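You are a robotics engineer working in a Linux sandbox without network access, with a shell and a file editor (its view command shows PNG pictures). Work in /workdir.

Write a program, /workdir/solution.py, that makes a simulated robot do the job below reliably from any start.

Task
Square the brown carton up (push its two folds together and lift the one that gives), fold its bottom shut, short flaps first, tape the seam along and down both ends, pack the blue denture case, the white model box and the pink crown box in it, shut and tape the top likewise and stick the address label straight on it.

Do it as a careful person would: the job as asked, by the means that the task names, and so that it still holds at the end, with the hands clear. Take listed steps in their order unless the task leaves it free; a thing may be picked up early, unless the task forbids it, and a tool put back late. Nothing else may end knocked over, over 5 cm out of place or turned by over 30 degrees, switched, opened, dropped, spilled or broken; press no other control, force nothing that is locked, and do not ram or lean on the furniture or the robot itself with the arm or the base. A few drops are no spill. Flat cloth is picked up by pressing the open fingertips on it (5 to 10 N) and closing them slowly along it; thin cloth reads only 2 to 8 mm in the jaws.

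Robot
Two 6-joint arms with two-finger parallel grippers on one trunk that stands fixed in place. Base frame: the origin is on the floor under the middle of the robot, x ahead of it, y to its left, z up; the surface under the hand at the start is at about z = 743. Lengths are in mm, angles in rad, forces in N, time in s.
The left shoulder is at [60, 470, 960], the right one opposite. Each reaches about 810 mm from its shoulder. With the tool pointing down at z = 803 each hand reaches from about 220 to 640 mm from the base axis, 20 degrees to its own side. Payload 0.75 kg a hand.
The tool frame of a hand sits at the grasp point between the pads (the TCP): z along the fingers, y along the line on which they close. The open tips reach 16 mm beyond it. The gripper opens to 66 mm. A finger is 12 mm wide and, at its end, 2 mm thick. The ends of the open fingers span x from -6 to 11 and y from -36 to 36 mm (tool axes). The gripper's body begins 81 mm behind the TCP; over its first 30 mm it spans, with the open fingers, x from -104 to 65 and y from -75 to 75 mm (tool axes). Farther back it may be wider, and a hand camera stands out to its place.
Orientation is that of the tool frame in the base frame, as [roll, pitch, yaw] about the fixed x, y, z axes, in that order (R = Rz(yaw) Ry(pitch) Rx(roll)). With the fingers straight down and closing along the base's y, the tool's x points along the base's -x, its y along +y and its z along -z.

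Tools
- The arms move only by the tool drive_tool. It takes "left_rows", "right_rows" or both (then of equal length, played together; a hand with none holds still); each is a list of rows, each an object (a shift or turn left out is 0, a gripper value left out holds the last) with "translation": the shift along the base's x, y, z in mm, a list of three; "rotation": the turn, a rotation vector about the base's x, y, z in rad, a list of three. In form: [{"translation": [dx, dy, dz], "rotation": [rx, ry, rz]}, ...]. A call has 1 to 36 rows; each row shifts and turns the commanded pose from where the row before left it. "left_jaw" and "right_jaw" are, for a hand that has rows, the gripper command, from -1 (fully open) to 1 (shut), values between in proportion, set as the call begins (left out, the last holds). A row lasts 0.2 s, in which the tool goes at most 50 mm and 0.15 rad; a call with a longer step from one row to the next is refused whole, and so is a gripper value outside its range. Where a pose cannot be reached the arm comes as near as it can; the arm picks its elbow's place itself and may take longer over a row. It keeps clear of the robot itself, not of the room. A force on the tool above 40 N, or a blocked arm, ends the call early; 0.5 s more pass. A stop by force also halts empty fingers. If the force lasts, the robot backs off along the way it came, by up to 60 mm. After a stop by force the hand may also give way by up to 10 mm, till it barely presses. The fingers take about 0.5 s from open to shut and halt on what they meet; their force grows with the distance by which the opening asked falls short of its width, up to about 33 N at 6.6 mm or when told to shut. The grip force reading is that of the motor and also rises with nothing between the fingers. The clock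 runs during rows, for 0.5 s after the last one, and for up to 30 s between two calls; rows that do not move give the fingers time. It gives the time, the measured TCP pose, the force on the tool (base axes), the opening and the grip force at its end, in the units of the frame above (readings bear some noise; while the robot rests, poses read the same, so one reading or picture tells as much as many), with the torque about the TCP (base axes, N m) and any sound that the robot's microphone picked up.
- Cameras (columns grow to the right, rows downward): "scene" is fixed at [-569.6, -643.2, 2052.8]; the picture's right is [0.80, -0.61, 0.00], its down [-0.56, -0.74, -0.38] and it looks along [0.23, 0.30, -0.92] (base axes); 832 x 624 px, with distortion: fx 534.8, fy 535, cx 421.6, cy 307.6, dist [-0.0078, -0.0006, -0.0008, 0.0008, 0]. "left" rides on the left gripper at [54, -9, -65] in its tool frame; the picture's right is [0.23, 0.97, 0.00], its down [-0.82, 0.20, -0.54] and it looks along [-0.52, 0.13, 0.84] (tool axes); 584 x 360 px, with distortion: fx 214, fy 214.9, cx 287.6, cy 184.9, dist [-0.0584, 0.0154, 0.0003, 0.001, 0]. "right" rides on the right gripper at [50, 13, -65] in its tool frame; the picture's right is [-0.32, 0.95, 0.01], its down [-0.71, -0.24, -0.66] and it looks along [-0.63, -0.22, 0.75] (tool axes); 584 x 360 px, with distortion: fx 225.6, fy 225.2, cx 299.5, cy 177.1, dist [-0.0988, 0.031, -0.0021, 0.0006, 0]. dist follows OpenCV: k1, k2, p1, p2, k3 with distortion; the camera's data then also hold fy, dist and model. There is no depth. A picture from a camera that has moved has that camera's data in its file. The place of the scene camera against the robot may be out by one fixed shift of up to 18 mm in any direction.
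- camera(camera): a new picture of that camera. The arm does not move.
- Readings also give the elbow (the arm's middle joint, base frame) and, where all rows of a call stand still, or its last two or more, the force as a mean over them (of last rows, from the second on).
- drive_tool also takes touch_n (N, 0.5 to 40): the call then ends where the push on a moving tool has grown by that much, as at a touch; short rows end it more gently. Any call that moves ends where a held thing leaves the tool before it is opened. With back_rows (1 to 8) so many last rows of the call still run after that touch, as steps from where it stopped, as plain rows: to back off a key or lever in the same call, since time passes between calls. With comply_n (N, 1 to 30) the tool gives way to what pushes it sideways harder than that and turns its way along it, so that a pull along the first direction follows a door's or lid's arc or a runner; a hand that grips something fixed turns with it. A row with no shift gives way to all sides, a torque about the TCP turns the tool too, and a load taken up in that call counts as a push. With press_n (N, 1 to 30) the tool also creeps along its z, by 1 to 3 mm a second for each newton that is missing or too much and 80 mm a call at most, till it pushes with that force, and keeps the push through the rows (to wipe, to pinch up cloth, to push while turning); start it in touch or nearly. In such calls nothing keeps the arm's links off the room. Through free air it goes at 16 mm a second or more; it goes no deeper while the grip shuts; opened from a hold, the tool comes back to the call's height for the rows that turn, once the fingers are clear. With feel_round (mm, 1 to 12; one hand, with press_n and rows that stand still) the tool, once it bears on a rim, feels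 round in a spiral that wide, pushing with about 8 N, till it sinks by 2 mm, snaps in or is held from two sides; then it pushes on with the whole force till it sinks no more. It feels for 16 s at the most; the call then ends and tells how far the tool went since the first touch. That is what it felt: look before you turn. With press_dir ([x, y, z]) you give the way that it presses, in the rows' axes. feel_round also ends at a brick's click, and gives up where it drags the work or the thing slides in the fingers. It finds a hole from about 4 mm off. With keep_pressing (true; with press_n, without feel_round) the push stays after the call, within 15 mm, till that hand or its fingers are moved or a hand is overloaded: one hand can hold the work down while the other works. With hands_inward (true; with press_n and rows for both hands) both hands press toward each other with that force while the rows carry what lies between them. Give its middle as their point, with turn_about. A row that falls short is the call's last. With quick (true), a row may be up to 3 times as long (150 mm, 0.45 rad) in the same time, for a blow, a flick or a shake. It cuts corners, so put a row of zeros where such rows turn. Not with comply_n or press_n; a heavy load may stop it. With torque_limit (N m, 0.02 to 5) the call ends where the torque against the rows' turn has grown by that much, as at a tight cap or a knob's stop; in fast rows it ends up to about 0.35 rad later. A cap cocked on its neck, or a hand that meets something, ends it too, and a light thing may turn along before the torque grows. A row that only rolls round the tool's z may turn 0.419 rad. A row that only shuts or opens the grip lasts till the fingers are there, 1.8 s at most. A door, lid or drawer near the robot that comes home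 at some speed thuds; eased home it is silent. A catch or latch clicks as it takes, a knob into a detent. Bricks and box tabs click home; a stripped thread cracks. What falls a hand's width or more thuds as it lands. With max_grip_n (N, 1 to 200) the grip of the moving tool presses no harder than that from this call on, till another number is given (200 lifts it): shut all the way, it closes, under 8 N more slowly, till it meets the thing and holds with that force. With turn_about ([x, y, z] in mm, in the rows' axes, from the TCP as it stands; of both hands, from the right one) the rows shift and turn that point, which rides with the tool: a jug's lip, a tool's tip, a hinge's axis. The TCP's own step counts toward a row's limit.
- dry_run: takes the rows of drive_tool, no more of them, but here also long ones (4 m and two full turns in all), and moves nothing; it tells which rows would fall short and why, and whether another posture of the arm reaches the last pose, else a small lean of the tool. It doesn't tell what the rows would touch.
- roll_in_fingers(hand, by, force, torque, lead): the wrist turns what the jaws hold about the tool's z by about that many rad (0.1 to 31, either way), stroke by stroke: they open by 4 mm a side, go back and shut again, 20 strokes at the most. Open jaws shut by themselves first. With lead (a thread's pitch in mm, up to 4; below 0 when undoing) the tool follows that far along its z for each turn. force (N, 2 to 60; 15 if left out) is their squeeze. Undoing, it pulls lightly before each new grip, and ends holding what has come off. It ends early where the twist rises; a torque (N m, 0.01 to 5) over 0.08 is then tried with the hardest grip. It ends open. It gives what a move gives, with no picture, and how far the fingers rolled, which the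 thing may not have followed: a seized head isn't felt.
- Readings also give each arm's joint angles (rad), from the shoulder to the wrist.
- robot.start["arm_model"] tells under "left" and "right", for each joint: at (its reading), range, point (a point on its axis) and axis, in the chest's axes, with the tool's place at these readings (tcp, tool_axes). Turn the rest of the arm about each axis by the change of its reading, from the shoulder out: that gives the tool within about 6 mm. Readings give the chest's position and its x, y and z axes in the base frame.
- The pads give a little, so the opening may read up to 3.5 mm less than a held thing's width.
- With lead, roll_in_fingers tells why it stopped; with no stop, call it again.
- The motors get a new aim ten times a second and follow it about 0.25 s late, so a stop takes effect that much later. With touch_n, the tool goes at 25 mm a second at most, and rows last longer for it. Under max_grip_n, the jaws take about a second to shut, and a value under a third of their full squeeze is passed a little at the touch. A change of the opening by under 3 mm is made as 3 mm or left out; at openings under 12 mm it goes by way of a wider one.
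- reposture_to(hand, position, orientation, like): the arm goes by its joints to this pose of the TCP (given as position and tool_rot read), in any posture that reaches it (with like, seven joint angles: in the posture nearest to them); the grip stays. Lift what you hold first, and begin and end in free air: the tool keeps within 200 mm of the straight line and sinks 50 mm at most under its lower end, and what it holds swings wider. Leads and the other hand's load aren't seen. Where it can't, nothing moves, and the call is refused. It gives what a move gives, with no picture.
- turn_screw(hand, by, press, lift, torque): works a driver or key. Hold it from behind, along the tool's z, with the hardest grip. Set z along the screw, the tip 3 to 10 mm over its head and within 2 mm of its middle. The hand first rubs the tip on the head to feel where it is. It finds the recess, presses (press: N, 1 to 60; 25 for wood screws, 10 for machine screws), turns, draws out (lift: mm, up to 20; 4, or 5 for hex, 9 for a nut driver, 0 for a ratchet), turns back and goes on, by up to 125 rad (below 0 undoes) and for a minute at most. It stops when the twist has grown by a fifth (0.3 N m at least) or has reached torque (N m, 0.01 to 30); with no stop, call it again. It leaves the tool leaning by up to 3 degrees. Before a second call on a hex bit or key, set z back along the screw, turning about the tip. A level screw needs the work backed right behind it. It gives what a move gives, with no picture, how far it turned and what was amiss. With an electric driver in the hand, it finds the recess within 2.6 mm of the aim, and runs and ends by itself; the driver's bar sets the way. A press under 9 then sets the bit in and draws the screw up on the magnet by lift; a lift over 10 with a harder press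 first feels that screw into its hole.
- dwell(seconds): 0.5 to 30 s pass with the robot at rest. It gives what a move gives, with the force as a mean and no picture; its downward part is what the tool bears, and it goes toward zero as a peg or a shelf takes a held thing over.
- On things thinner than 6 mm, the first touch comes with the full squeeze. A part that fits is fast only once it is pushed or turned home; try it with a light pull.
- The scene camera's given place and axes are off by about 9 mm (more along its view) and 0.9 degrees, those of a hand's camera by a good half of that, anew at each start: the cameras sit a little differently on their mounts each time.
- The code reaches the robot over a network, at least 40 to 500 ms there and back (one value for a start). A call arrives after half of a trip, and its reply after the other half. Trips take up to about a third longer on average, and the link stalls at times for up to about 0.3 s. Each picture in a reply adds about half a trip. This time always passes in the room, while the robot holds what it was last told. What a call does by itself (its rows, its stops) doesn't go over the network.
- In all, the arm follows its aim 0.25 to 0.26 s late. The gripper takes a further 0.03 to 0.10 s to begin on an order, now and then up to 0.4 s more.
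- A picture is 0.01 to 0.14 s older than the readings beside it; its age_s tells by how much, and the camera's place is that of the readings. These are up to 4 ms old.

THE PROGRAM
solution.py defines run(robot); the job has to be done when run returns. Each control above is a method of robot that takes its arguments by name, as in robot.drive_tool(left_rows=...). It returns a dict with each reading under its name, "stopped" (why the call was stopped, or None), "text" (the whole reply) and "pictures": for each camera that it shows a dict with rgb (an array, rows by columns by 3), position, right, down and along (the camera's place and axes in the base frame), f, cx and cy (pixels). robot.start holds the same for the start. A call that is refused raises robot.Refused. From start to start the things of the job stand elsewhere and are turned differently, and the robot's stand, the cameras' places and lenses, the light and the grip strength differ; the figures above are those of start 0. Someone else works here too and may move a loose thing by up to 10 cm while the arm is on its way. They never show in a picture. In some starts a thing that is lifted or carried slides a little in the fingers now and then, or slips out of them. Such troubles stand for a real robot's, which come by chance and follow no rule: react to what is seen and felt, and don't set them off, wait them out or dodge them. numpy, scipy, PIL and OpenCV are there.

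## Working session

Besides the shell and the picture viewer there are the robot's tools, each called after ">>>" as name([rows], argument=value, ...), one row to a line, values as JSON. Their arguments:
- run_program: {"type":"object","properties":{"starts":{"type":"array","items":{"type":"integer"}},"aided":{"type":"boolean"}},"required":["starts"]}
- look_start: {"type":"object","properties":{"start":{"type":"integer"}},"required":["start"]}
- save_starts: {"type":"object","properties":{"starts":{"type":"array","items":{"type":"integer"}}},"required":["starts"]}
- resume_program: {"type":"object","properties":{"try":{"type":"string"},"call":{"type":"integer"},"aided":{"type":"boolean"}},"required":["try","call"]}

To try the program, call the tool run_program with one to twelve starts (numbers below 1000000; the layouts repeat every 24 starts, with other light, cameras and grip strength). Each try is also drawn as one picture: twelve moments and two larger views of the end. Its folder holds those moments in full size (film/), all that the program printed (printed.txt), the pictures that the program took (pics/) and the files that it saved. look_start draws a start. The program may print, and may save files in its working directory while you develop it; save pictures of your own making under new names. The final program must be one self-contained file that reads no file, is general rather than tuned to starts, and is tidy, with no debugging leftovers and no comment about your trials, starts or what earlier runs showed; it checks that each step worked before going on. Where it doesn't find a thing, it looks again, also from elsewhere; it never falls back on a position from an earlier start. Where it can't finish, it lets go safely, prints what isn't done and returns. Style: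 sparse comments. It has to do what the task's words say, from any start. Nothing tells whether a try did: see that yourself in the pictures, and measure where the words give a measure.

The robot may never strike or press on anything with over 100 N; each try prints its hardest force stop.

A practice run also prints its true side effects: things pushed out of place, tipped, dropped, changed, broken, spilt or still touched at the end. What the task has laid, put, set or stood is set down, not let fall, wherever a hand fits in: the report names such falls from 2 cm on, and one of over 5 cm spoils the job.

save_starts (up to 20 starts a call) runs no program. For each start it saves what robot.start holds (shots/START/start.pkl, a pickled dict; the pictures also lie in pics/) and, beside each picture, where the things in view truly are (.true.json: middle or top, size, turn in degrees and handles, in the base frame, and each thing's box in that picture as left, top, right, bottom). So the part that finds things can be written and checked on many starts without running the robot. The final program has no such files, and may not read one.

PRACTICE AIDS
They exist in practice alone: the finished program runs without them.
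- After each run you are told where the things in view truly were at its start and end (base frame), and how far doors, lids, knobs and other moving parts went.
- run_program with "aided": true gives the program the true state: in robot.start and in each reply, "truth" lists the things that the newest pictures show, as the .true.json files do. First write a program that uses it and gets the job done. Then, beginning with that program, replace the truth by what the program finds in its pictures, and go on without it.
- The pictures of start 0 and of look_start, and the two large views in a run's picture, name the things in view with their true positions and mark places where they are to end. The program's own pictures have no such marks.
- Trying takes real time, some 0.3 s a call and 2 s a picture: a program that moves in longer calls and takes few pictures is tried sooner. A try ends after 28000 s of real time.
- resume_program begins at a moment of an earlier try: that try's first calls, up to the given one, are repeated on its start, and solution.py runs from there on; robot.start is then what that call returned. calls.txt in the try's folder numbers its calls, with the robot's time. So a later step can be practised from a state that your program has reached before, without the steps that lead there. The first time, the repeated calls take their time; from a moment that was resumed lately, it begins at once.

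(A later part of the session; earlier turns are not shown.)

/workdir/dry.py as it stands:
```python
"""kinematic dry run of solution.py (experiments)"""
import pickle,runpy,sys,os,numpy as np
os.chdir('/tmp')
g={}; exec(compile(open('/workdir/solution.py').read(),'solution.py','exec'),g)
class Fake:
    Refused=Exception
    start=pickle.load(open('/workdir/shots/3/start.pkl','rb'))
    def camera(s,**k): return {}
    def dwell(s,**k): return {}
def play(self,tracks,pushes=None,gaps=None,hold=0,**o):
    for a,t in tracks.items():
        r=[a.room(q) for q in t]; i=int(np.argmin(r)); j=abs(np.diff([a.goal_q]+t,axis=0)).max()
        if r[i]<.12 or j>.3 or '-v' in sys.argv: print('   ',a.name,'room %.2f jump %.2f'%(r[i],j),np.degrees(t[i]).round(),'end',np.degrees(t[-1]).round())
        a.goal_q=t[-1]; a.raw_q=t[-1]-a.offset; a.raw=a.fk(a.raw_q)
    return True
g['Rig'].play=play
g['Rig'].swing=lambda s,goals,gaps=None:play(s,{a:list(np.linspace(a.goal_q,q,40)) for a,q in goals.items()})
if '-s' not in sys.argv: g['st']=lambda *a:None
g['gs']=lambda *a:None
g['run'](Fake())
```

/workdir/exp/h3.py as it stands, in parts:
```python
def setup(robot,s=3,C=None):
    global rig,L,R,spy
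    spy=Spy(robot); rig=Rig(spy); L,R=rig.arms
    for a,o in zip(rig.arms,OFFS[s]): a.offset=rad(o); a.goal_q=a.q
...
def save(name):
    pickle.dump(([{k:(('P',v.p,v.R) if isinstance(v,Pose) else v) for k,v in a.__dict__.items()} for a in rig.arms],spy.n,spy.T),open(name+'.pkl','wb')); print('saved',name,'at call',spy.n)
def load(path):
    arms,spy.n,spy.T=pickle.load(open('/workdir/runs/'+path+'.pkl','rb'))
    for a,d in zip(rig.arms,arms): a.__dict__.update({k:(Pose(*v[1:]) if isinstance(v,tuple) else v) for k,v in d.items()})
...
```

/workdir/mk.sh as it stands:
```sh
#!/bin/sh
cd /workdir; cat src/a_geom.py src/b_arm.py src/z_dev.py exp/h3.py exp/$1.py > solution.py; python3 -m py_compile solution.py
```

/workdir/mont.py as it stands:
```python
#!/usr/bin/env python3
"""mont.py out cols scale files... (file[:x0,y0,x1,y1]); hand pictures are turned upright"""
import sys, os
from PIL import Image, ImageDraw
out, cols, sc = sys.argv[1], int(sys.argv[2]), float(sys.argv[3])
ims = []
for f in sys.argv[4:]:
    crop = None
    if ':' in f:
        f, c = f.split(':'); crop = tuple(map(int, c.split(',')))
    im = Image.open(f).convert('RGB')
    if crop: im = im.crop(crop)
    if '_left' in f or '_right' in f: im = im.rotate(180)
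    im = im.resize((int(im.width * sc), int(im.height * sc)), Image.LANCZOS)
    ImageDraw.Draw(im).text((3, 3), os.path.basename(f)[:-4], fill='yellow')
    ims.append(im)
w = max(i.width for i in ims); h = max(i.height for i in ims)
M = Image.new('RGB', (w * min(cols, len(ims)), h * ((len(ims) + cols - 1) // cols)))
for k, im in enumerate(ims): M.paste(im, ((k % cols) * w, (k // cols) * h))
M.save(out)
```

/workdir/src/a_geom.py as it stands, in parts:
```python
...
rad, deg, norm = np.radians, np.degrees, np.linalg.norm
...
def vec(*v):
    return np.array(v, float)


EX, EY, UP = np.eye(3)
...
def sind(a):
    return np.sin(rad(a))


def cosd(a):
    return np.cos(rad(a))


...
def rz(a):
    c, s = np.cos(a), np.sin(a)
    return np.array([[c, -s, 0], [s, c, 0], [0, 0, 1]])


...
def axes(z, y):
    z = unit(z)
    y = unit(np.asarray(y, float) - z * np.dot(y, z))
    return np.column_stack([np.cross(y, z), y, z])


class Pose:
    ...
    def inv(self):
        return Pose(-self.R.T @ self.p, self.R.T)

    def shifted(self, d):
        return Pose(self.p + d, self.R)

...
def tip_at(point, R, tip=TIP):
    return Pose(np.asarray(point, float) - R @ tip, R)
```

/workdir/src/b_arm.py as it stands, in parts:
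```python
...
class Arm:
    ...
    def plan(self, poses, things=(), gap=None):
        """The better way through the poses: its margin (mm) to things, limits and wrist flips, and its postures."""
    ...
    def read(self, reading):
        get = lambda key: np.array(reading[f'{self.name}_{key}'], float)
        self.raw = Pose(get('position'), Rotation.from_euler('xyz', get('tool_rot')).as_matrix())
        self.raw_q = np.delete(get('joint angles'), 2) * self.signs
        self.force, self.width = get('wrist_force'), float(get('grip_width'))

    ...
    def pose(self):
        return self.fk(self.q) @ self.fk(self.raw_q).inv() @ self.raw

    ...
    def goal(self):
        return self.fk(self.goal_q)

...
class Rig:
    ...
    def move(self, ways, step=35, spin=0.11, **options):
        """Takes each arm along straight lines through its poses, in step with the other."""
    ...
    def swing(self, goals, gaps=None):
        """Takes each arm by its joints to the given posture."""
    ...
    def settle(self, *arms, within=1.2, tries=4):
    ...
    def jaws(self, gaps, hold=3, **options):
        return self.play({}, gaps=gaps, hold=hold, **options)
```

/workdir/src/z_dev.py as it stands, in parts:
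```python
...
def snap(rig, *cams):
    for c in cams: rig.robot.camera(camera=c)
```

View /workdir/v/a.png

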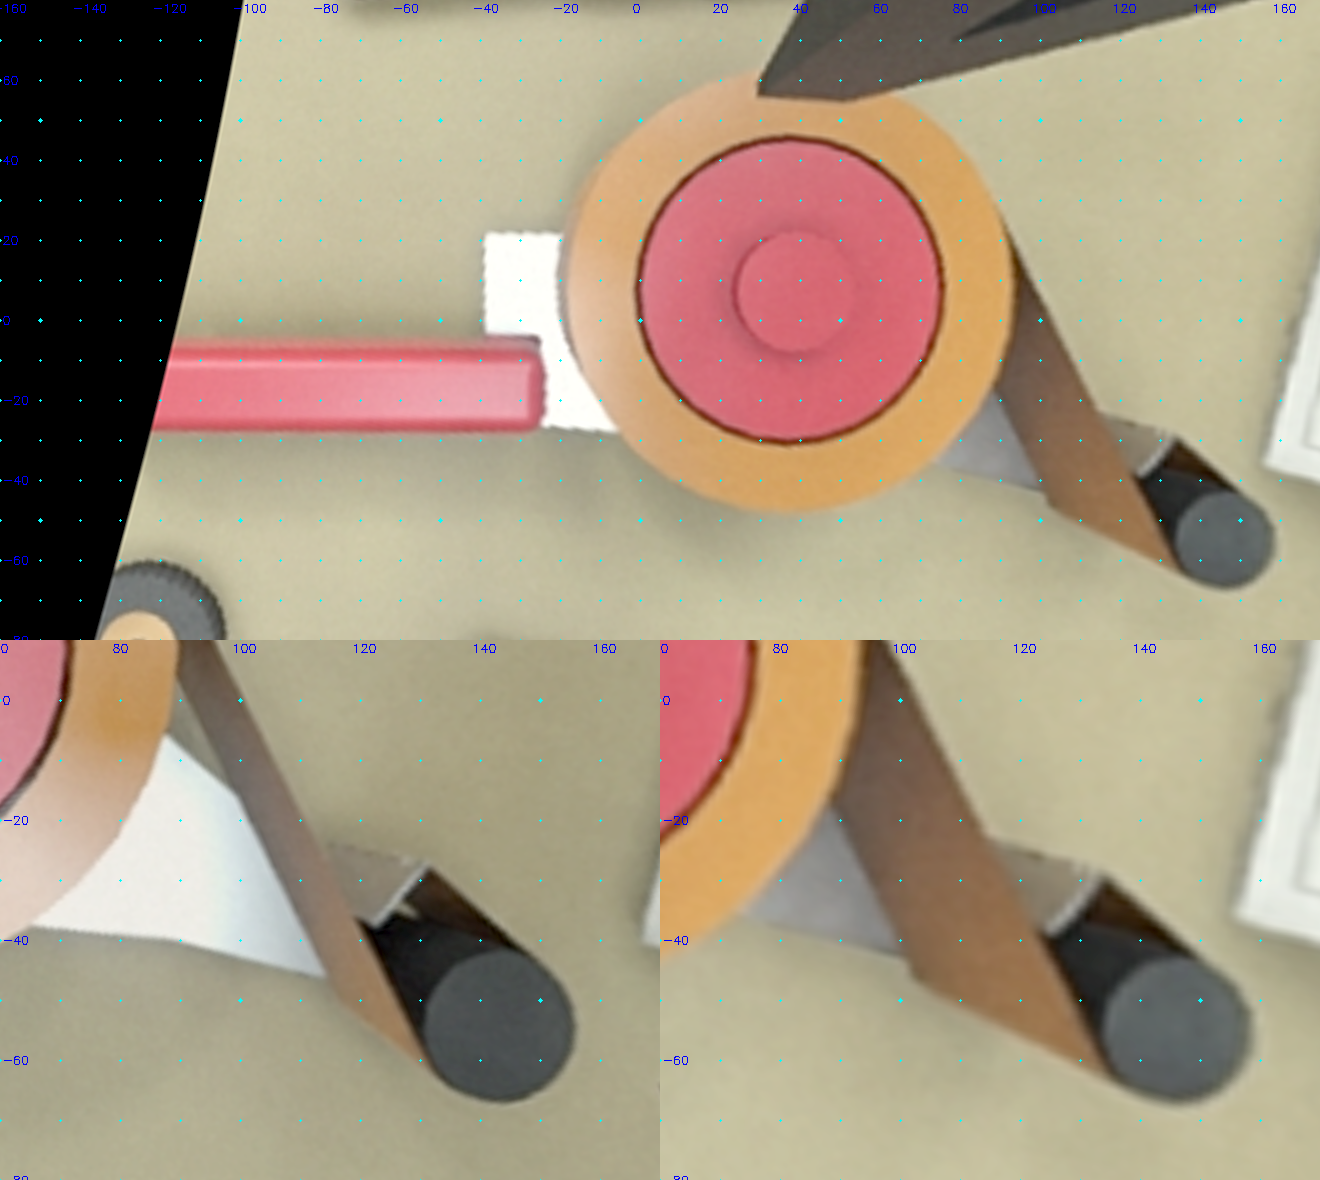

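```bash
cd /workdir
cat >> exp/h3.py <<'E'
def gunhold(beta=45,u=-197,w=-2):
    z=vec(sind(beta),0,-cosd(beta)); x=vec(cosd(beta),0,sind(beta))
    return Pose((u,36,w),axes(z,np.cross(z,x)))
GH=gunhold()
def guntruth():
    t=spy.T['red tape gun']; return Pose(t['centre'],rz(rad(t['yaw'])))@Pose((143,-53,0))
def gunat(S,x,z,psi,y=0):
    u=vec(sind(psi),0,-cosd(psi)); return S@Pose((x,y,z),np.column_stack([u,np.cross(EY,u),EY]))
def gs(tag,S):
    g=R.pose@GH.inv(); t=spy.T['red tape gun']
    print(spy.n,tag,(S.inv()@g.p).round(),'F',(S.R.T@R.force).round(),'w',R.width,'slip',(g.inv()@vec(*t['centre'])-vec(-143,53,0)).round(),(g.inv()@vec(*t['handles'][0])-vec(-236,36,0)).round(),[(n,t.get('centre'),t.get('size')) for n,t in spy.now.items() if 'tape' in n and 'gun' not in n])
def takegun(G=Pose((449,-366,770),rz(rad(13)))@Pose((143,-53,0))):
    P=G@GH
    rig.swing({R:R.plan([P.shifted(UP*90),P])[1][0]},gaps={R:46})
    rig.move({R:P.shifted(UP*30)}); rig.settle(R); rig.move({R:P},step=10); rig.settle(R); snap(rig,'right')
    rig.jaws({R:0},hold=4); gs('grip',G)
    rig.move({R:P.shifted(UP*120)},step=15,pushes={R:UP*3},hold=2); gs('lift',G)
E
cat > exp/e19.py <<'E'
def run(robot):
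    setup(robot); takegun(); save('g')
    S=Pose((440,-140,754),rz(rad(170)))
    A=lambda x,z,psi:gunat(S,x,z+12,psi)@GH
    H=tip_at((420,-30,751),axes((.1,-.45,-1),(1,0,0)))
    if H.R[1,0]>0: H=tip_at((420,-30,751),H.R@rz(np.pi))
    H=tip_at((420,-30,751),H.R@rz(np.pi))
    rig.swing({L:L.plan([H.shifted(UP*60),H])[1][0]}); rig.move({L:H.shifted(UP*8)}); rig.move({L:H},pushes={L:-UP*10},hold=3)
    rig.swing({R:R.plan([A(-60,120,-30),A(-60,0,-30),A(60,0,-30),A(60,60,60)])[1][0]})
    rig.move({R:A(-60,20,-30)},pushes={R:UP*3}); rig.settle(R); gs('above',S); snap(rig,'left','right')
    rig.move({R:A(-60,0,-30)},step=5,pushes={R:-UP*1},hold=2); gs('press',S); save('a')
    for x in (-40,-10,30):
        rig.move({R:A(x,0,-30)},step=8); gs('pull',S)
    snap(rig,'left','right'); save('b')
    rig.move({R:A(70,40,-30)},step=8,pushes={R:UP*3}); gs('lift',S); snap(rig,'left','right')
    for psi in (0,30,50):
        rig.move({R:A(70,40,psi)},step=12); gs(psi,S)
    snap(rig,'left','right')
E
./mk.sh e19; cat > /tmp/p.py <<'E'
import re
s=open('/workdir/dry.py').read()
s=s.replace("g['run'](Fake())","g['gs']=lambda *a:None\ng['run'](Fake())")
open('/workdir/dry.py','w').write(s)
E
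grep -q "g\['gs'\]" dry.py || python3 /tmp/p.py; python3 dry.py
```

```text
    right room -0.08 jump 0.08 [ 12.  -0. 150. 178.  15.   2.] end [ 12.  -0. 150. 178.  15.   2.]Traceback (most recent call last):
  File "/workdir/dry.py", line 20, in <module>
    g['run'](Fake())
    ~~~~~~~~^^^^^^^^
  File "solution.py", line 500, in run
    setup(robot); takegun(); save('g')
                  ~~~~~~~^^
  File "solution.py", line 496, in takegun
    rig.move({R:P.shifted(UP*30)}); rig.settle(R); rig.move({R:P},step=10); rig.settle(R); snap(rig,'right')
    ~~~~~~~~^^^^^^^^^^^^^^^^^^^^^^
  File "solution.py", line 318, in move
    raise Failed(f'the {arm.name} arm does not reach {b.p.round()}')
Failed: the right arm does not reach [ 400. -395.  798.]
```

```bash
cd /workdir; python3 - <<'E'
s=open('exp/h3.py').read()
s=s.replace("def gunhold(beta=45,u=-197,w=-2):\n    z=vec(sind(beta),0,-cosd(beta)); x=vec(cosd(beta),0,sind(beta))","def gunhold(beta=28,u=-192,w=1,k=-1):\n    z=vec(sind(beta),0,-cosd(beta)); x=k*vec(cosd(beta),0,sind(beta))")
open('exp/h3.py','w').write(s)
E
./mk.sh e19; python3 dry.py -v
```

```text
    right room 0.60 jump 0.04 [53. 20. 69. -2. 93. 55.] end [ 12.  -0. 138.   1.  14.  -2.]
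    right room 0.65 jump 1.25 [ 12.  12. 140.  74.   0. -75.] end [ 12.  12. 140.  74.   0. -75.]
    right room 0.65 jump 1.50 [ 12.  15. 140.  -6.  -3.   5.] end [ 12.  18. 140.  -3.  -7.   2.]
    right room 0.65 jump 1.40 [ 12.  15. 140.  -6.  -3.   5.] end [ 12.  -5. 136.   1.  21.  -1.]
saved g at call 1
    left room 0.40 jump 0.04 [-51.  47.  66. -15.  46.  47.] end [-51.  47.  66. -15.  46.  47.]
    left room 0.31 jump 0.05 [-51.  52.  67. -17.  40.  49.] end [-51.  52.  67. -17.  40.  49.]
    left room 0.30 jump 0.02 [-51.  53.  67. -17.  40.  50.] end [-51.  53.  67. -17.  40.  50.]
    right room 0.72 jump 0.03 [ 12.  -5. 136.   1.  21.  -1.] end [ 29.   0. 111.  78.  34.  54.]
    right room 1.00 jump 0.20 [ 29.  10. 120. 107.  34.  20.] end [ 29.  10. 120. 107.  34.  20.]
    right room 0.98 jump 0.02 [ 29.  13. 121. 112.  36.  14.] end [ 29.  13. 121. 112.  36.  14.]
saved a at call 3
    right room 0.92 jump 0.02 [ 31.  11. 125. 116.  35.  11.] end [ 31.  11. 125. 116.  35.  11.]
    right room 0.84 jump 0.03 [ 35.   7. 129. 123.  33.   6.] end [ 35.   7. 129. 123.  33.   6.]
    right room 0.70 jump 0.04 [ 41.   3. 135. 133.  31.  -1.] end [ 41.   3. 135. 133.  31.  -1.]
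saved b at call 5
    right room 0.69 jump 0.02 [ 43.  -1. 136. 133.  28.   1.] end [ 48.  -7. 137. 133.  22.   5.]
    right room 0.74 jump 0.21 [ 45.  -6. 135. 121.  23.  17.] end [ 27.   8. 114.  80.  46.  72.]
    right room 0.65 jump 0.06 [ 17.  32.  87.  74.  69. 100.] end [ 17.  32.  87.  74.  69. 100.]
    right room 0.33 jump 0.07 [ 14.  51.  68.  75.  81. 117.] end [ 14.  51.  68.  75.  81. 117.]
```

```bash
cd /workdir; sed -i 's/beta=28,u=-192,w=1/beta=10,u=-190,w=-3/' exp/h3.py; ./mk.sh e19; python3 dry.py
```

```text
saved g at call 1
saved a at call 3
saved b at call 5
```

>>> run_program(starts=[3], aided=true)

```text
start 3: the program ran to its end; ended at 44 s after 34 calls; force stops 0; side effects: wj carton left is still touched; wj gun is still touched; picture: runs/031_start3/film.png
truly, at the start (base frame, mm): brown carton middle [384.0, -32.0, 743.0], turned -72.0 degrees; blue denture case middle [373.0, 136.0, 761.0], turned 132.0 degrees; brown carton inside top [347.0, -44.0, 815.0], turned -72.0 degrees; white model box middle [559.0, 181.0, 765.0], turned -59.0 degrees; pink crown box middle [458.0, 172.0, 754.0], turned 147.0 degrees; address label middle [696.0, 163.0, 816.0], turned -87.0 degrees; brown carton back bottom flap middle [351.0, -190.0, 752.0], turned to 0.0 degrees (shut 90.0, open 0.0); brown carton front bottom flap middle [307.0, -57.0, 743.0], turned to 0.0 degrees (shut 90.0, open 0.0); brown carton left bottom flap middle [301.0, -28.0, 749.0], turned to 0.0 degrees (shut 90.0, open 0.0); brown carton back wall middle [428.0, -164.0, 752.0], turned to 178.0 degrees (shut 90.0, open 0.0); brown carton left wall middle [375.0, -3.0, 749.0], turned to 2.0 degrees (shut 90.0, open 0.0); brown carton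 right bottom flap middle [365.0, -217.0, 745.0], turned to -0.0 degrees (shut 90.0, open 0.0); brown carton left top flap middle [448.0, 21.0, 749.0], turned to 0.0 degrees (shut 90.0, open 0.0); brown carton right wall middle [438.0, -193.0, 745.0], turned to 2.0 degrees (shut 90.0, open 0.0); brown carton back top flap middle [506.0, -139.0, 752.0], turned to 0.0 degrees (shut 90.0, open 0.0); brown carton front top flap middle [461.0, -6.0, 743.0], turned to 0.0 degrees (shut 90.0, open 0.0)
truly, at the end (base frame, mm): blue denture case middle [373.0, 136.0, 761.0], turned 132.0 degrees; brown carton inside top [347.0, -45.0, 815.0], turned -72.0 degrees; white model box middle [559.0, 181.0, 765.0], turned -59.0 degrees; pink crown box middle [458.0, 172.0, 754.0], turned 147.0 degrees; address label middle [696.0, 163.0, 816.0], turned -87.0 degrees; brown carton left wall middle [375.0, -4.0, 749.0], turned to 2.0 degrees (shut 90.0, open 0.0); brown carton front top flap middle [462.0, -7.0, 743.0], turned to 0.0 degrees (shut 90.0, open 0.0); brown carton left top flap middle [449.0, 20.0, 749.0], turned to 0.0 degrees (shut 90.0, open 0.0); red tape gun middle [511.0, -140.0, 852.0], turned 154.0 degrees; brown carton left bottom flap middle [302.0, -29.0, 749.0], turned to 0.0 degrees (shut 90.0, open 0.0); brown carton front bottom flap middle [308.0, -58.0, 743.0], turned to 0.0 degrees (shut 90.0, open 0.0); brown carton back wall middle [429.0, -165.0, 752.0], turned to 178.0 degrees (shut 90.0, open 0.0); brown carton back top flap middle [506.0, -140.0, 751.0], turned to 0.5 degrees (shut 90.0, open 0.0); brown carton right top flap middle [512.0, -170.0, 745.0], turned to -0.1 degrees (shut 90.0, open 0.0); brown carton right wall middle [439.0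, -194.0, 745.0], turned to 2.0 degrees (shut 90.0, open 0.0); brown carton back bottom flap middle [352.0, -191.0, 752.0], turned to 0.0 degrees (shut 90.0, open 0.0)
truly, parts that move: brown carton back bottom flap turns from 90 (shut) to 0 (open) degrees: 0 at the start, 0 to 0 on the way, 0 at the end; brown carton front bottom flap turns from 90 (shut) to 0 (open) degrees: 0 at the start, 0 to 0 on the way, 0 at the end; brown carton left bottom flap turns from 90 (shut) to 0 (open) degrees: 0 at the start, 0 to 0 on the way, 0 at the end; brown carton back wall turns from 90 (shut) to 0 (open) degrees: 178 at the start, 178 to 178 on the way, 178 at the end; brown carton left wall turns from 90 (shut) to 0 (open) degrees: 2 at the start, 2 to 2 on the way, 2 at the end; brown carton right bottom flap turns from 90 (shut) to 0 (open) degrees: -0 at the start, -0 to -0 on the way, -0 at the end; brown carton left top flap turns from 90 (shut) to 0 (open) degrees: 0 at the start, 0 to 0 on the way, 0 at the end; brown carton right wall turns from 90 (shut) to 0 (open) degrees: 2 at the start, 2 to 2 on the way, 2 at the end
11 grip [-1.  0. -2.] F [6. 0. 1.] w 21.8 slip [1. 3. 1.] [1. 4. 0.] []
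12 lift [ -3.   0. 115.] F [ 1.  1. -9.] w 21.8 slip [  4.   5. -23.] [15.  4. 21.] []
saved g at call 12
18 above [-60.   1.  31.] F [ 6.  3. -1.] w 21.8 slip [  3.  -2. -25.] [11. -0. 16.] []
21 press [-57.   3.   7.] F [0. 1. 1.] w 21.8 slip [  4.  -2. -24.] [11. -1. 16.] []
saved a at call 21
22 pull [-38.   2.   6.] F [-7. -3. -8.] w 21.8 slip [  2.  -2. -25.] [11. -1. 16.] []
23 pull [-9.  2.  7.] F [-6. -4. -8.] w 21.8 slip [  3.  -2. -24.] [11. -1. 16.] []
24 pull [28.  5.  7.] F [-6. -2. -8.] w 21.8 slip [  3.  -2. -24.] [11. -1. 17.] []
saved b at call 26
27 lift [68.  5. 48.] F [ -6.  -4. -10.] w 21.8 slip [  4.  -3. -13.] [ 6. -1. 10.] []
30 0 [70.  1. 49.] F [ 7.  4. -3.] w 21.8 slip [  4.  -1. -13.] [6. 0. 8.] []
31 30 [70.  3. 50.] F [ 7.  3. -1.] w 21.8 slip [  4.  -0. -14.] [6. 1. 7.] []
32 50 [71.  1. 49.] F [ 8.  3. -1.] w 21.8 slip [  4.   1. -13.] [6. 1. 7.] []
```

```bash
cd /workdir; ./mont.py v/a.png 3 1.0 $(ls runs/031_start3/pics/*.png | tail -9)
```

```text
(no output)
```

View /workdir/v/a.png

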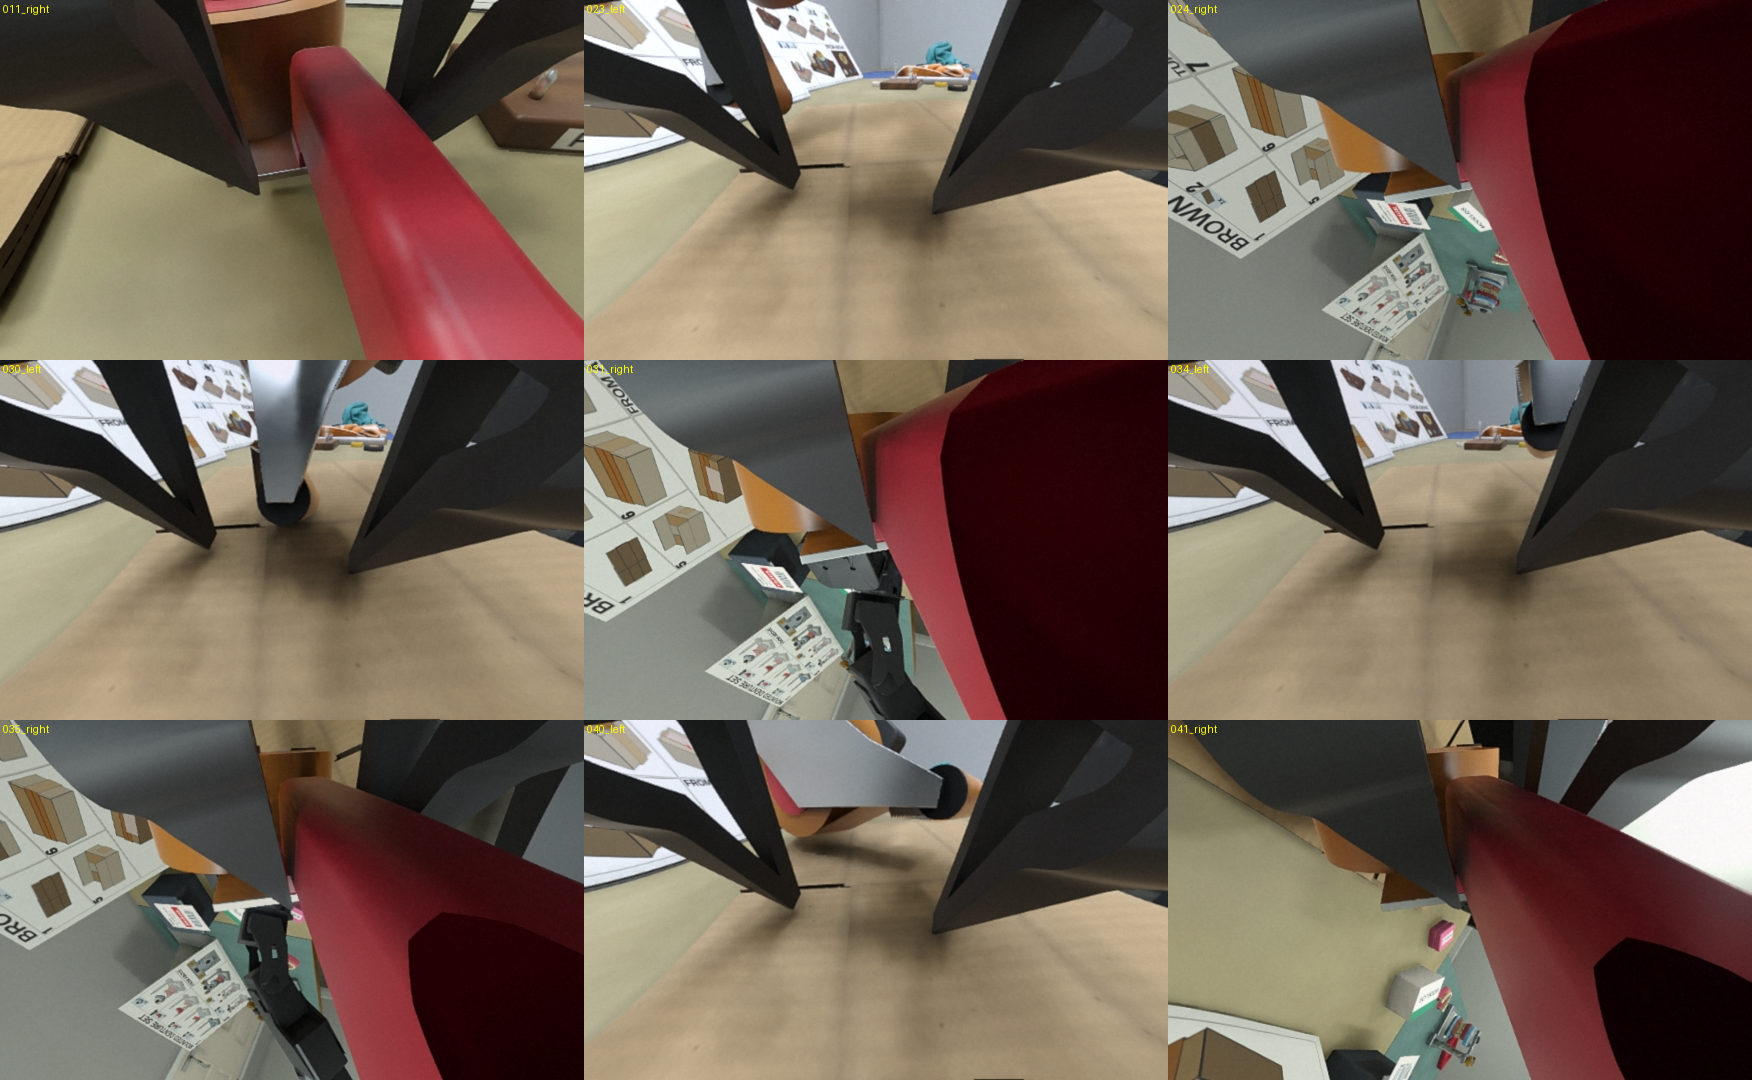

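```bash
cd /workdir
cat >> exp/h3.py <<'E'
def takegun(G=Pose((449,-366,770),rz(rad(13)))@Pose((143,-53,0)),tilt=18):
    global GH
    GH=gunhold(5,-236,-2); P=G@GH
    rig.swing({R:R.plan([P.shifted(UP*90),P])[1][0]},gaps={R:46})
    rig.move({R:P.shifted(UP*30)}); rig.settle(R); rig.move({R:P},step=10); rig.settle(R); snap(rig,'right')
    rig.jaws({R:0},hold=4); gs('grip',G)
    for a in (20,45,70):
        rig.move({R:G@Pose((-236+a*1.5,36,240*sind(a)),gunhold(5+(tilt-5)*a/70).R)},step=20,pushes={R:UP*3}); gb(a)
    rig.move({R:R.goal.shifted(UP*60)},step=15,pushes={R:UP*4.5},hold=3); gb('hang'); snap(rig,'right')
def gb(tag):
    t=spy.T['red tape gun']; c=R.pose.inv()@vec(*t['centre']); h=R.pose.inv()@vec(*t['handles'][0])
    b=deg(np.arctan2(c[2]-h[2],h[0]-c[0])); print(spy.n,tag,'beta %.0f'%b,'c',c.round(),'h',h.round(),'F',R.force.round(),'w',R.width,t['tilt']); return b
E
cat > exp/e19.py <<'E'
def run(robot):
    global GH
    setup(robot); takegun()
    rig.play({R:[R.goal_q]},hold=10); GH=gunhold(gb('wait'),-236,0); save('g')
    S=Pose((420,-150,754),rz(rad(180)))
    A=lambda x,z,psi:gunat(S,x,z+12,psi)@GH
    H=tip_at((420,-30,751),axes((.1,-.45,-1),(1,0,0)))
    if H.R[1,0]<0: H=tip_at((420,-30,751),H.R@rz(np.pi))
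    rig.swing({L:L.plan([H.shifted(UP*60),H])[1][0]}); rig.move({L:H.shifted(UP*8)}); rig.move({L:H},pushes={L:-UP*10},hold=3)
    rig.move({R:[A(-40,100,-30),A(-40,20,-30)]},pushes={R:UP*4.5}); rig.settle(R); gs('above',S); snap(rig,'left','right')
    rig.move({R:A(-40,0,-30)},step=5,pushes={R:-UP*1},hold=2); gs('press',S); save('a')
    for x in (-20,10,40):
        rig.move({R:A(x,0,-30)},step=8); gs('pull',S)
    snap(rig,'left','right'); save('b')
    rig.move({R:A(70,40,-30)},step=8,pushes={R:UP*3}); gs('lift',S); snap(rig,'left','right')
E
./mk.sh e19; sed -i "s/^g\['gs'\]=.*/g['gs']=lambda *a:None; g['gb']=lambda *a:90/" dry.py; python3 dry.py
```

```text
saved g at call 2
saved a at call 4
saved b at call 6
```

>>> run_program(starts=[3], aided=true)

```text
start 3: the program ran to its end; ended at 44 s after 34 calls; force stops 0; side effects: wj carton left is still touched; wj gun is still touched; picture: runs/032_start3/film.png
truly, at the start (base frame, mm): brown carton middle [384.0, -32.0, 743.0], turned -72.0 degrees; blue denture case middle [373.0, 136.0, 761.0], turned 132.0 degrees; brown carton inside top [347.0, -44.0, 815.0], turned -72.0 degrees; white model box middle [559.0, 181.0, 765.0], turned -59.0 degrees; pink crown box middle [458.0, 172.0, 754.0], turned 147.0 degrees; address label middle [696.0, 163.0, 816.0], turned -87.0 degrees; brown carton back bottom flap middle [351.0, -190.0, 752.0], turned to 0.0 degrees (shut 90.0, open 0.0); brown carton front bottom flap middle [307.0, -57.0, 743.0], turned to 0.0 degrees (shut 90.0, open 0.0); brown carton left bottom flap middle [301.0, -28.0, 749.0], turned to 0.0 degrees (shut 90.0, open 0.0); brown carton back wall middle [428.0, -164.0, 752.0], turned to 178.0 degrees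 (shut 90.0, open 0.0); brown carton left wall middle [375.0, -3.0, 749.0], turned to 2.0 degrees (shut 90.0, open 0.0); brown carton right bottom flap middle [365.0, -217.0, 745.0], turned to -0.0 degrees (shut 90.0, open 0.0); brown carton left top flap middle [448.0, 21.0, 749.0], turned to 0.0 degrees (shut 90.0, open 0.0); brown carton right wall middle [438.0, -193.0, 745.0], turned to 2.0 degrees (shut 90.0, open 0.0); brown carton back top flap middle [506.0, -139.0, 752.0], turned to 0.0 degrees (shut 90.0, open 0.0); brown carton front top flap middle [461.0, -6.0, 743.0], turned to 0.0 degrees (shut 90.0, open 0.0)
truly, at the end (base frame, mm): blue denture case middle [373.0, 136.0, 761.0], turned 132.0 degrees; brown carton inside top [347.0, -45.0, 815.0], turned -72.0 degrees; white model box middle [559.0, 181.0, 765.0], turned -59.0 degrees; address label middle [696.0, 163.0, 816.0], turned -87.0 degrees; brown carton left wall middle [375.0, -4.0, 749.0], turned to 2.0 degrees (shut 90.0, open 0.0); brown carton left top flap middle [449.0, 20.0, 749.0], turned to 0.0 degrees (shut 90.0, open 0.0); brown carton left bottom flap middle [302.0, -29.0, 749.0], turned to 0.0 degrees (shut 90.0, open 0.0); brown carton front bottom flap middle [308.0, -58.0, 743.0], turned to 0.0 degrees (shut 90.0, open 0.0); red tape gun middle [329.0, -158.0, 942.0], turned 0.0 degrees; brown carton back wall middle [429.0, -165.0, 752.0], turned to 178.0 degrees (shut 90.0, open 0.0); brown carton back top flap middle [506.0, -140.0, 752.0], turned to 0.0 degrees (shut 90.0, open 0.0); brown carton right wall middle [438.0, -194.0, 745.0], turned to 2.0 degrees (shut 90.0, open 0.0); brown carton right top flap middle [512.0, -170.0, 745.0], turned to -0.0 degrees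 (shut 90.0, open 0.0); brown carton back bottom flap middle [352.0, -191.0, 752.0], turned to 0.0 degrees (shut 90.0, open 0.0); brown carton right bottom flap middle [365.0, -219.0, 745.0], turned to -0.0 degrees (shut 90.0, open 0.0); carton leaflet middle [752.0, -158.0, 874.0], turned -92.0 degrees
truly, parts that move: brown carton back bottom flap turns from 90 (shut) to 0 (open) degrees: 0 at the start, 0 to 0 on the way, 0 at the end; brown carton front bottom flap turns from 90 (shut) to 0 (open) degrees: 0 at the start, 0 to 0 on the way, 0 at the end; brown carton left bottom flap turns from 90 (shut) to 0 (open) degrees: 0 at the start, 0 to 0 on the way, 0 at the end; brown carton back wall turns from 90 (shut) to 0 (open) degrees: 178 at the start, 178 to 178 on the way, 178 at the end; brown carton left wall turns from 90 (shut) to 0 (open) degrees: 2 at the start, 2 to 2 on the way, 2 at the end; brown carton right bottom flap turns from 90 (shut) to 0 (open) degrees: -0 at the start, -0 to -0 on the way, -0 at the end; brown carton left top flap turns from 90 (shut) to 0 (open) degrees: 0 at the start, 0 to 0 on the way, 0 at the end; brown carton right wall turns from 90 (shut) to 0 (open) degrees: 2 at the start, 2 to 2 on the way, 2 at the end
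10 grip [0. 1. 1.] F [ 6. -1.  0.] w 21.8 slip [ 1.  2. -1.] [-0.  4. -1.] []
11 20 beta 29 c [-87.  21.  46.] h [-5.  4.  0.] F [-1. -1. -8.] w 21.8 21
12 45 beta 60 c [-59.  22.  85.] h [-12.   4.   5.] F [ 1.  1. -8.] w 21.8 47
13 70 beta 93 c [-10.  21. 106.] h [-14.   4.  12.] F [-6. -1. -6.] w 21.8 75
14 hang beta 92 c [-10.  22. 107.] h [-14.   4.  12.] F [ 2.  0. -9.] w 21.8 75
16 wait beta 93 c [-10.  22. 107.] h [-15.   4.  13.] F [ 1.  2. -9.] w 21.8 75
saved g at call 16
23 above [-40.   1.  33.] F [ 4.  8. -5.] w 21.8 slip [11. -1.  5.] [11.  0.  6.] []
26 press [-47.  -1.  18.] F [3. 2. 5.] w 21.8 slip [12.  1.  6.] [11. -0.  6.] []
saved a at call 26
27 pull [-29.   3.  17.] F [-5. -6.  2.] w 21.8 slip [11.  1.  5.] [11. -0.  6.] []
28 pull [ 1.  2. 17.] F [-4. -5.  2.] w 21.8 slip [11.  1.  6.] [11. -0.  7.] []
29 pull [31.  2. 17.] F [-5. -6.  2.] w 21.8 slip [11.  1.  6.] [11. -0.  7.] []
saved b at call 31
32 lift [71.  2. 48.] F [-1. -1. -8.] w 21.8 slip [12. -1.  6.] [11. -1.  7.] []
```

```bash
cd /workdir; ./mont.py v/a.png 3 1.0 $(ls runs/032_start3/pics/*.png | tail -7) runs/032_start3/film/07* runs/032_start3/film/11*
```

```text
(no output)
```

View /workdir/v/a.png

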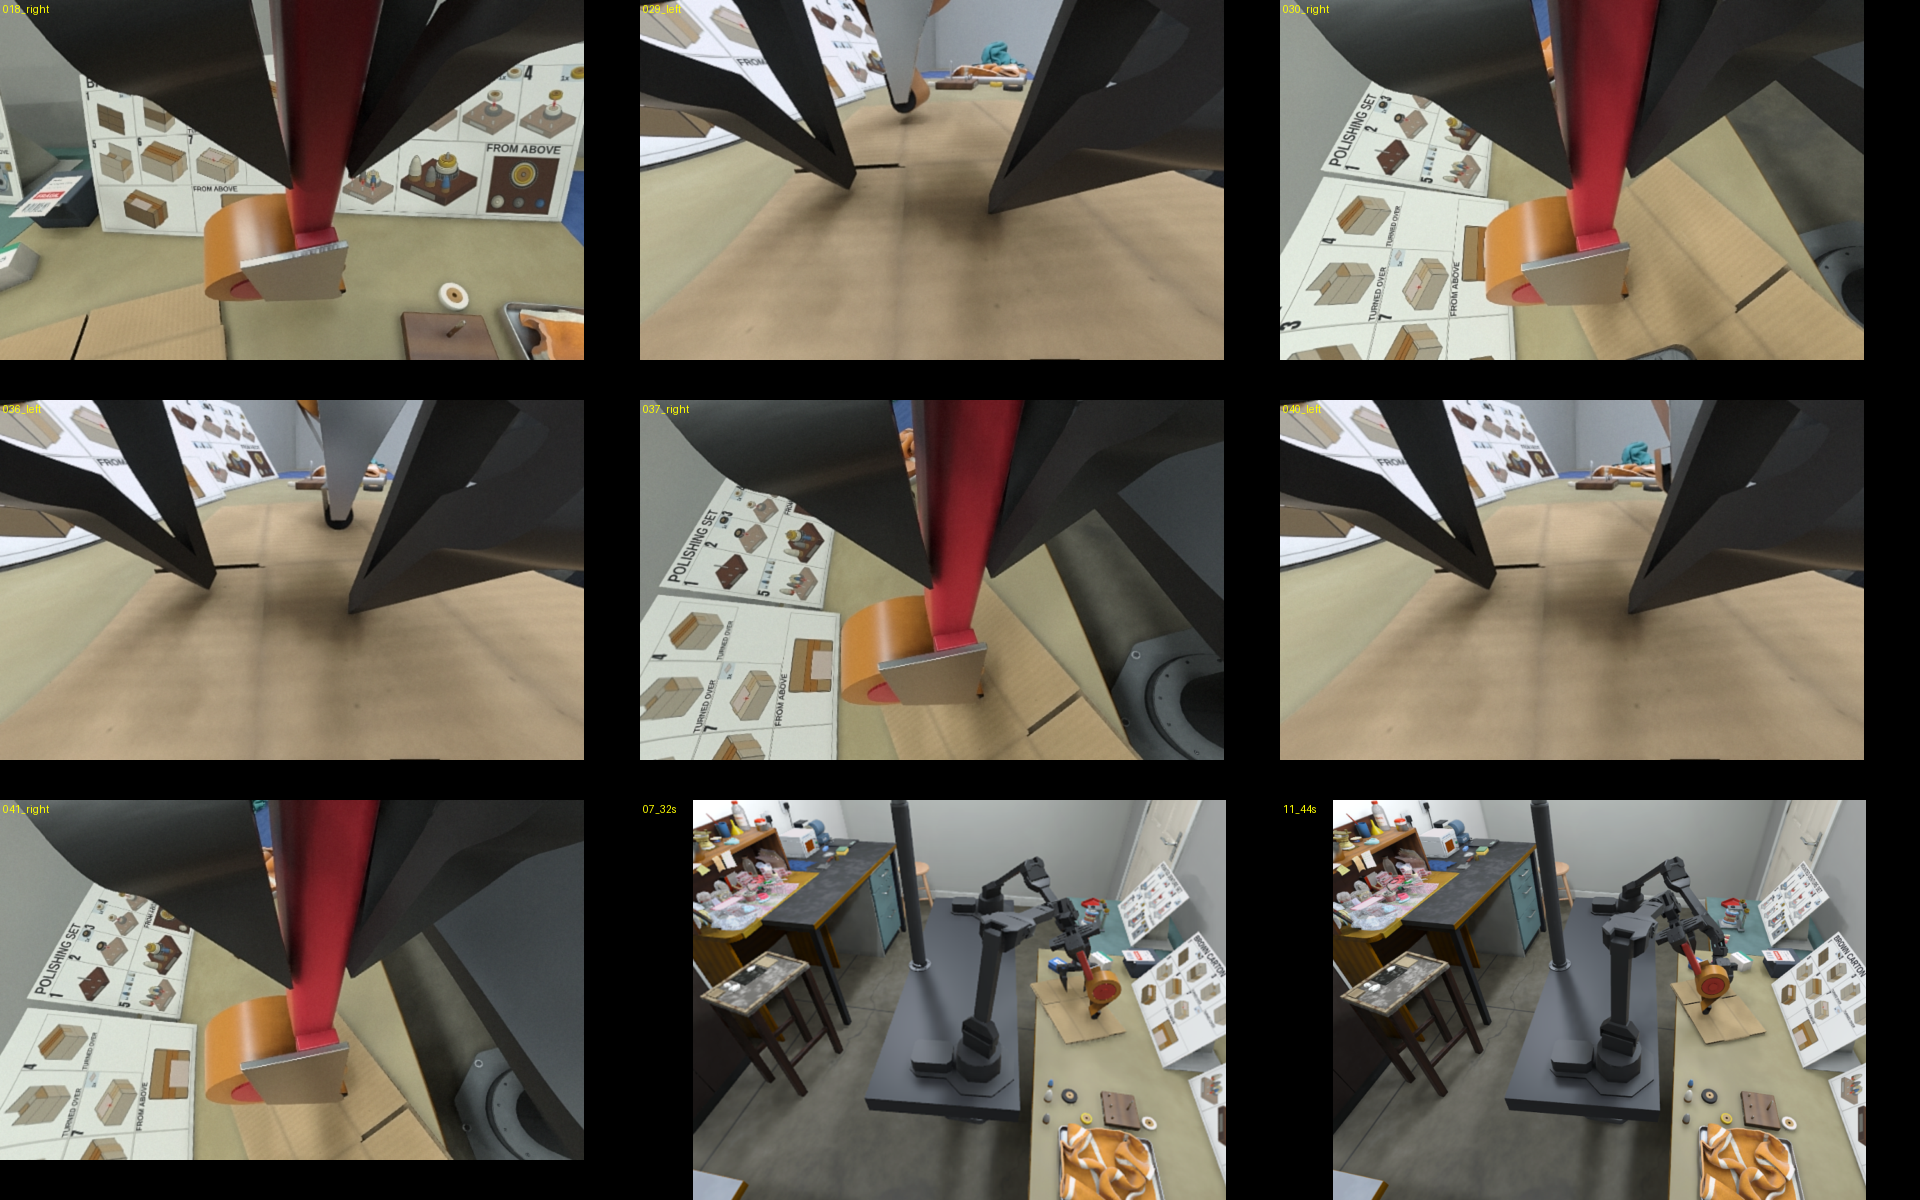

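```bash
cd /workdir
cat >> exp/h3.py <<'E'
def gunfit():
    global GH
    t=spy.T['red tape gun']; c=R.pose.inv()@vec(*t['centre']); h=R.pose.inv()@vec(*t['handles'][0])
    g=gunhold(deg(np.arctan2(c[2]-h[2],h[0]-c[0]))); GH=Pose(vec(-236,36,0)-g.R@h,g.R)
E
cat > exp/e20.py <<'E'
def run(robot):
    global GH
    setup(robot); load('032_start3/a'); gunfit()
    S=Pose((420,-150,754),rz(rad(180)))
    A=lambda x,y,z,psi:gunat(S,x,z+12,psi,y)@GH
    rig.move({R:R.goal.shifted(UP*20)},pushes={R:UP*4.5})
    for x,y,psi,F in ((-30,0,-30,14),(-30,0,-65,4),(50,20,-30,4),(-20,20,0,4),(0,40,25,4)):
        rig.move({R:A(x,y,15,psi)},pushes={R:UP*4.5}); rig.settle(R,within=2)
        rig.move({R:A(x,y,0,psi)},step=5,pushes={R:-UP*F},hold=6); gs('press',S)
        rig.move({R:A(x+30,y,0,psi)},step=4); gs('pull',S)
        rig.move({R:A(x+40,y,15,psi)},step=8,pushes={R:UP*4.5}); snap(rig,'left')
E
./mk.sh e20; python3 dry.py
```

```text
Traceback (most recent call last):
  File "/workdir/dry.py", line 20, in <module>
    g['run'](Fake())
    ~~~~~~~~^^^^^^^^
  File "solution.py", line 522, in run
    rig.move({R:A(x,y,15,psi)},pushes={R:UP*4.5}); rig.settle(R,within=2)
    ~~~~~~~~^^^^^^^^^^^^^^^^^^^^^^^^^^^^^^^^^^^^^
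  File "solution.py", line 318, in move
    raise Failed(f'the {arm.name} arm does not reach {b.p.round()}')
Failed: the right arm does not reach [ 242. -144.  918.]
```

```bash
cd /workdir; sed -i 's/(-30,0,-65,4),(50,20,-30,4)/(-90,0,-58,4),(50,20,-20,4)/; s/(0,40,25,4)/(40,60,25,4)/' exp/e20.py; ./mk.sh e20; python3 dry.py
```

```text
Traceback (most recent call last):
  File "/workdir/dry.py", line 20, in <module>
    g['run'](Fake())
    ~~~~~~~~^^^^^^^^
  File "solution.py", line 522, in run
    rig.move({R:A(x,y,15,psi)},pushes={R:UP*4.5}); rig.settle(R,within=2)
    ~~~~~~~~^^^^^^^^^^^^^^^^^^^^^^^^^^^^^^^^^^^^^
  File "solution.py", line 318, in move
    raise Failed(f'the {arm.name} arm does not reach {b.p.round()}')
Failed: the right arm does not reach [ 320. -144.  943.]
```

```bash
cd /workdir; sed -i 's/(-90,0,-58,4)/(-70,0,-48,4)/' exp/e20.py; ./mk.sh e20; python3 dry.py
```

```text
Traceback (most recent call last):
  File "/workdir/dry.py", line 20, in <module>
    g['run'](Fake())
    ~~~~~~~~^^^^^^^^
  File "solution.py", line 522, in run
    rig.move({R:A(x,y,15,psi)},pushes={R:UP*4.5}); rig.settle(R,within=2)
    ~~~~~~~~^^^^^^^^^^^^^^^^^^^^^^^^^^^^^^^^^^^^^
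  File "solution.py", line 318, in move
    raise Failed(f'the {arm.name} arm does not reach {b.p.round()}')
Failed: the right arm does not reach [ 331. -144.  973.]
```

```bash
cd /workdir; sed -i "s/does not reach {b.p.round()}')/does not reach {b.p.round()} {deg(q).round()}')/" src/b_arm.py; ./mk.sh e20; python3 dry.py -v 2>&1 | tail -12
```

```text
    right room 0.22 jump 0.01 [ 64.   6. 100. -31.  67. 165.] end [ 64.   6. 100. -31.  67. 165.]
    right room 0.22 jump 0.02 [ 64.   5. 100. -31.  67. 165.] end [ 65.   4.  99. -31.  69. 165.]
Traceback (most recent call last):
  File "/workdir/dry.py", line 20, in <module>
    g['run'](Fake())
    ~~~~~~~~^^^^^^^^
  File "solution.py", line 522, in run
    rig.move({R:A(x,y,15,psi)},pushes={R:UP*4.5}); rig.settle(R,within=2)
    ~~~~~~~~^^^^^^^^^^^^^^^^^^^^^^^^^^^^^^^^^^^^^
  File "solution.py", line 318, in move
    raise Failed(f'the {arm.name} arm does not reach {b.p.round()} {deg(q).round()}')
Failed: the right arm does not reach [ 331. -144.  973.] [ 68.   6. 108. -47.  62. 181.]
```

```bash
cd /workdir; sed -i 's/rz(rad(180))/rz(rad(215))/; s/(-70,0,-48,4)/(-70,-20,-58,4)/' exp/e20.py; ./mk.sh e20; python3 dry.py
```

```text
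Traceback (most recent call last):
  File "/workdir/dry.py", line 20, in <module>
    g['run'](Fake())
    ~~~~~~~~^^^^^^^^
  File "solution.py", line 522, in run
    rig.move({R:A(x,y,15,psi)},pushes={R:UP*4.5}); rig.settle(R,within=2)
    ~~~~~~~~^^^^^^^^^^^^^^^^^^^^^^^^^^^^^^^^^^^^^
  File "solution.py", line 318, in move
    raise Failed(f'the {arm.name} arm does not reach {b.p.round()} {deg(q).round()}')
Failed: the right arm does not reach [ 307. -197.  943.] [ 59. -13. 142. -84.  22. 189.]
```

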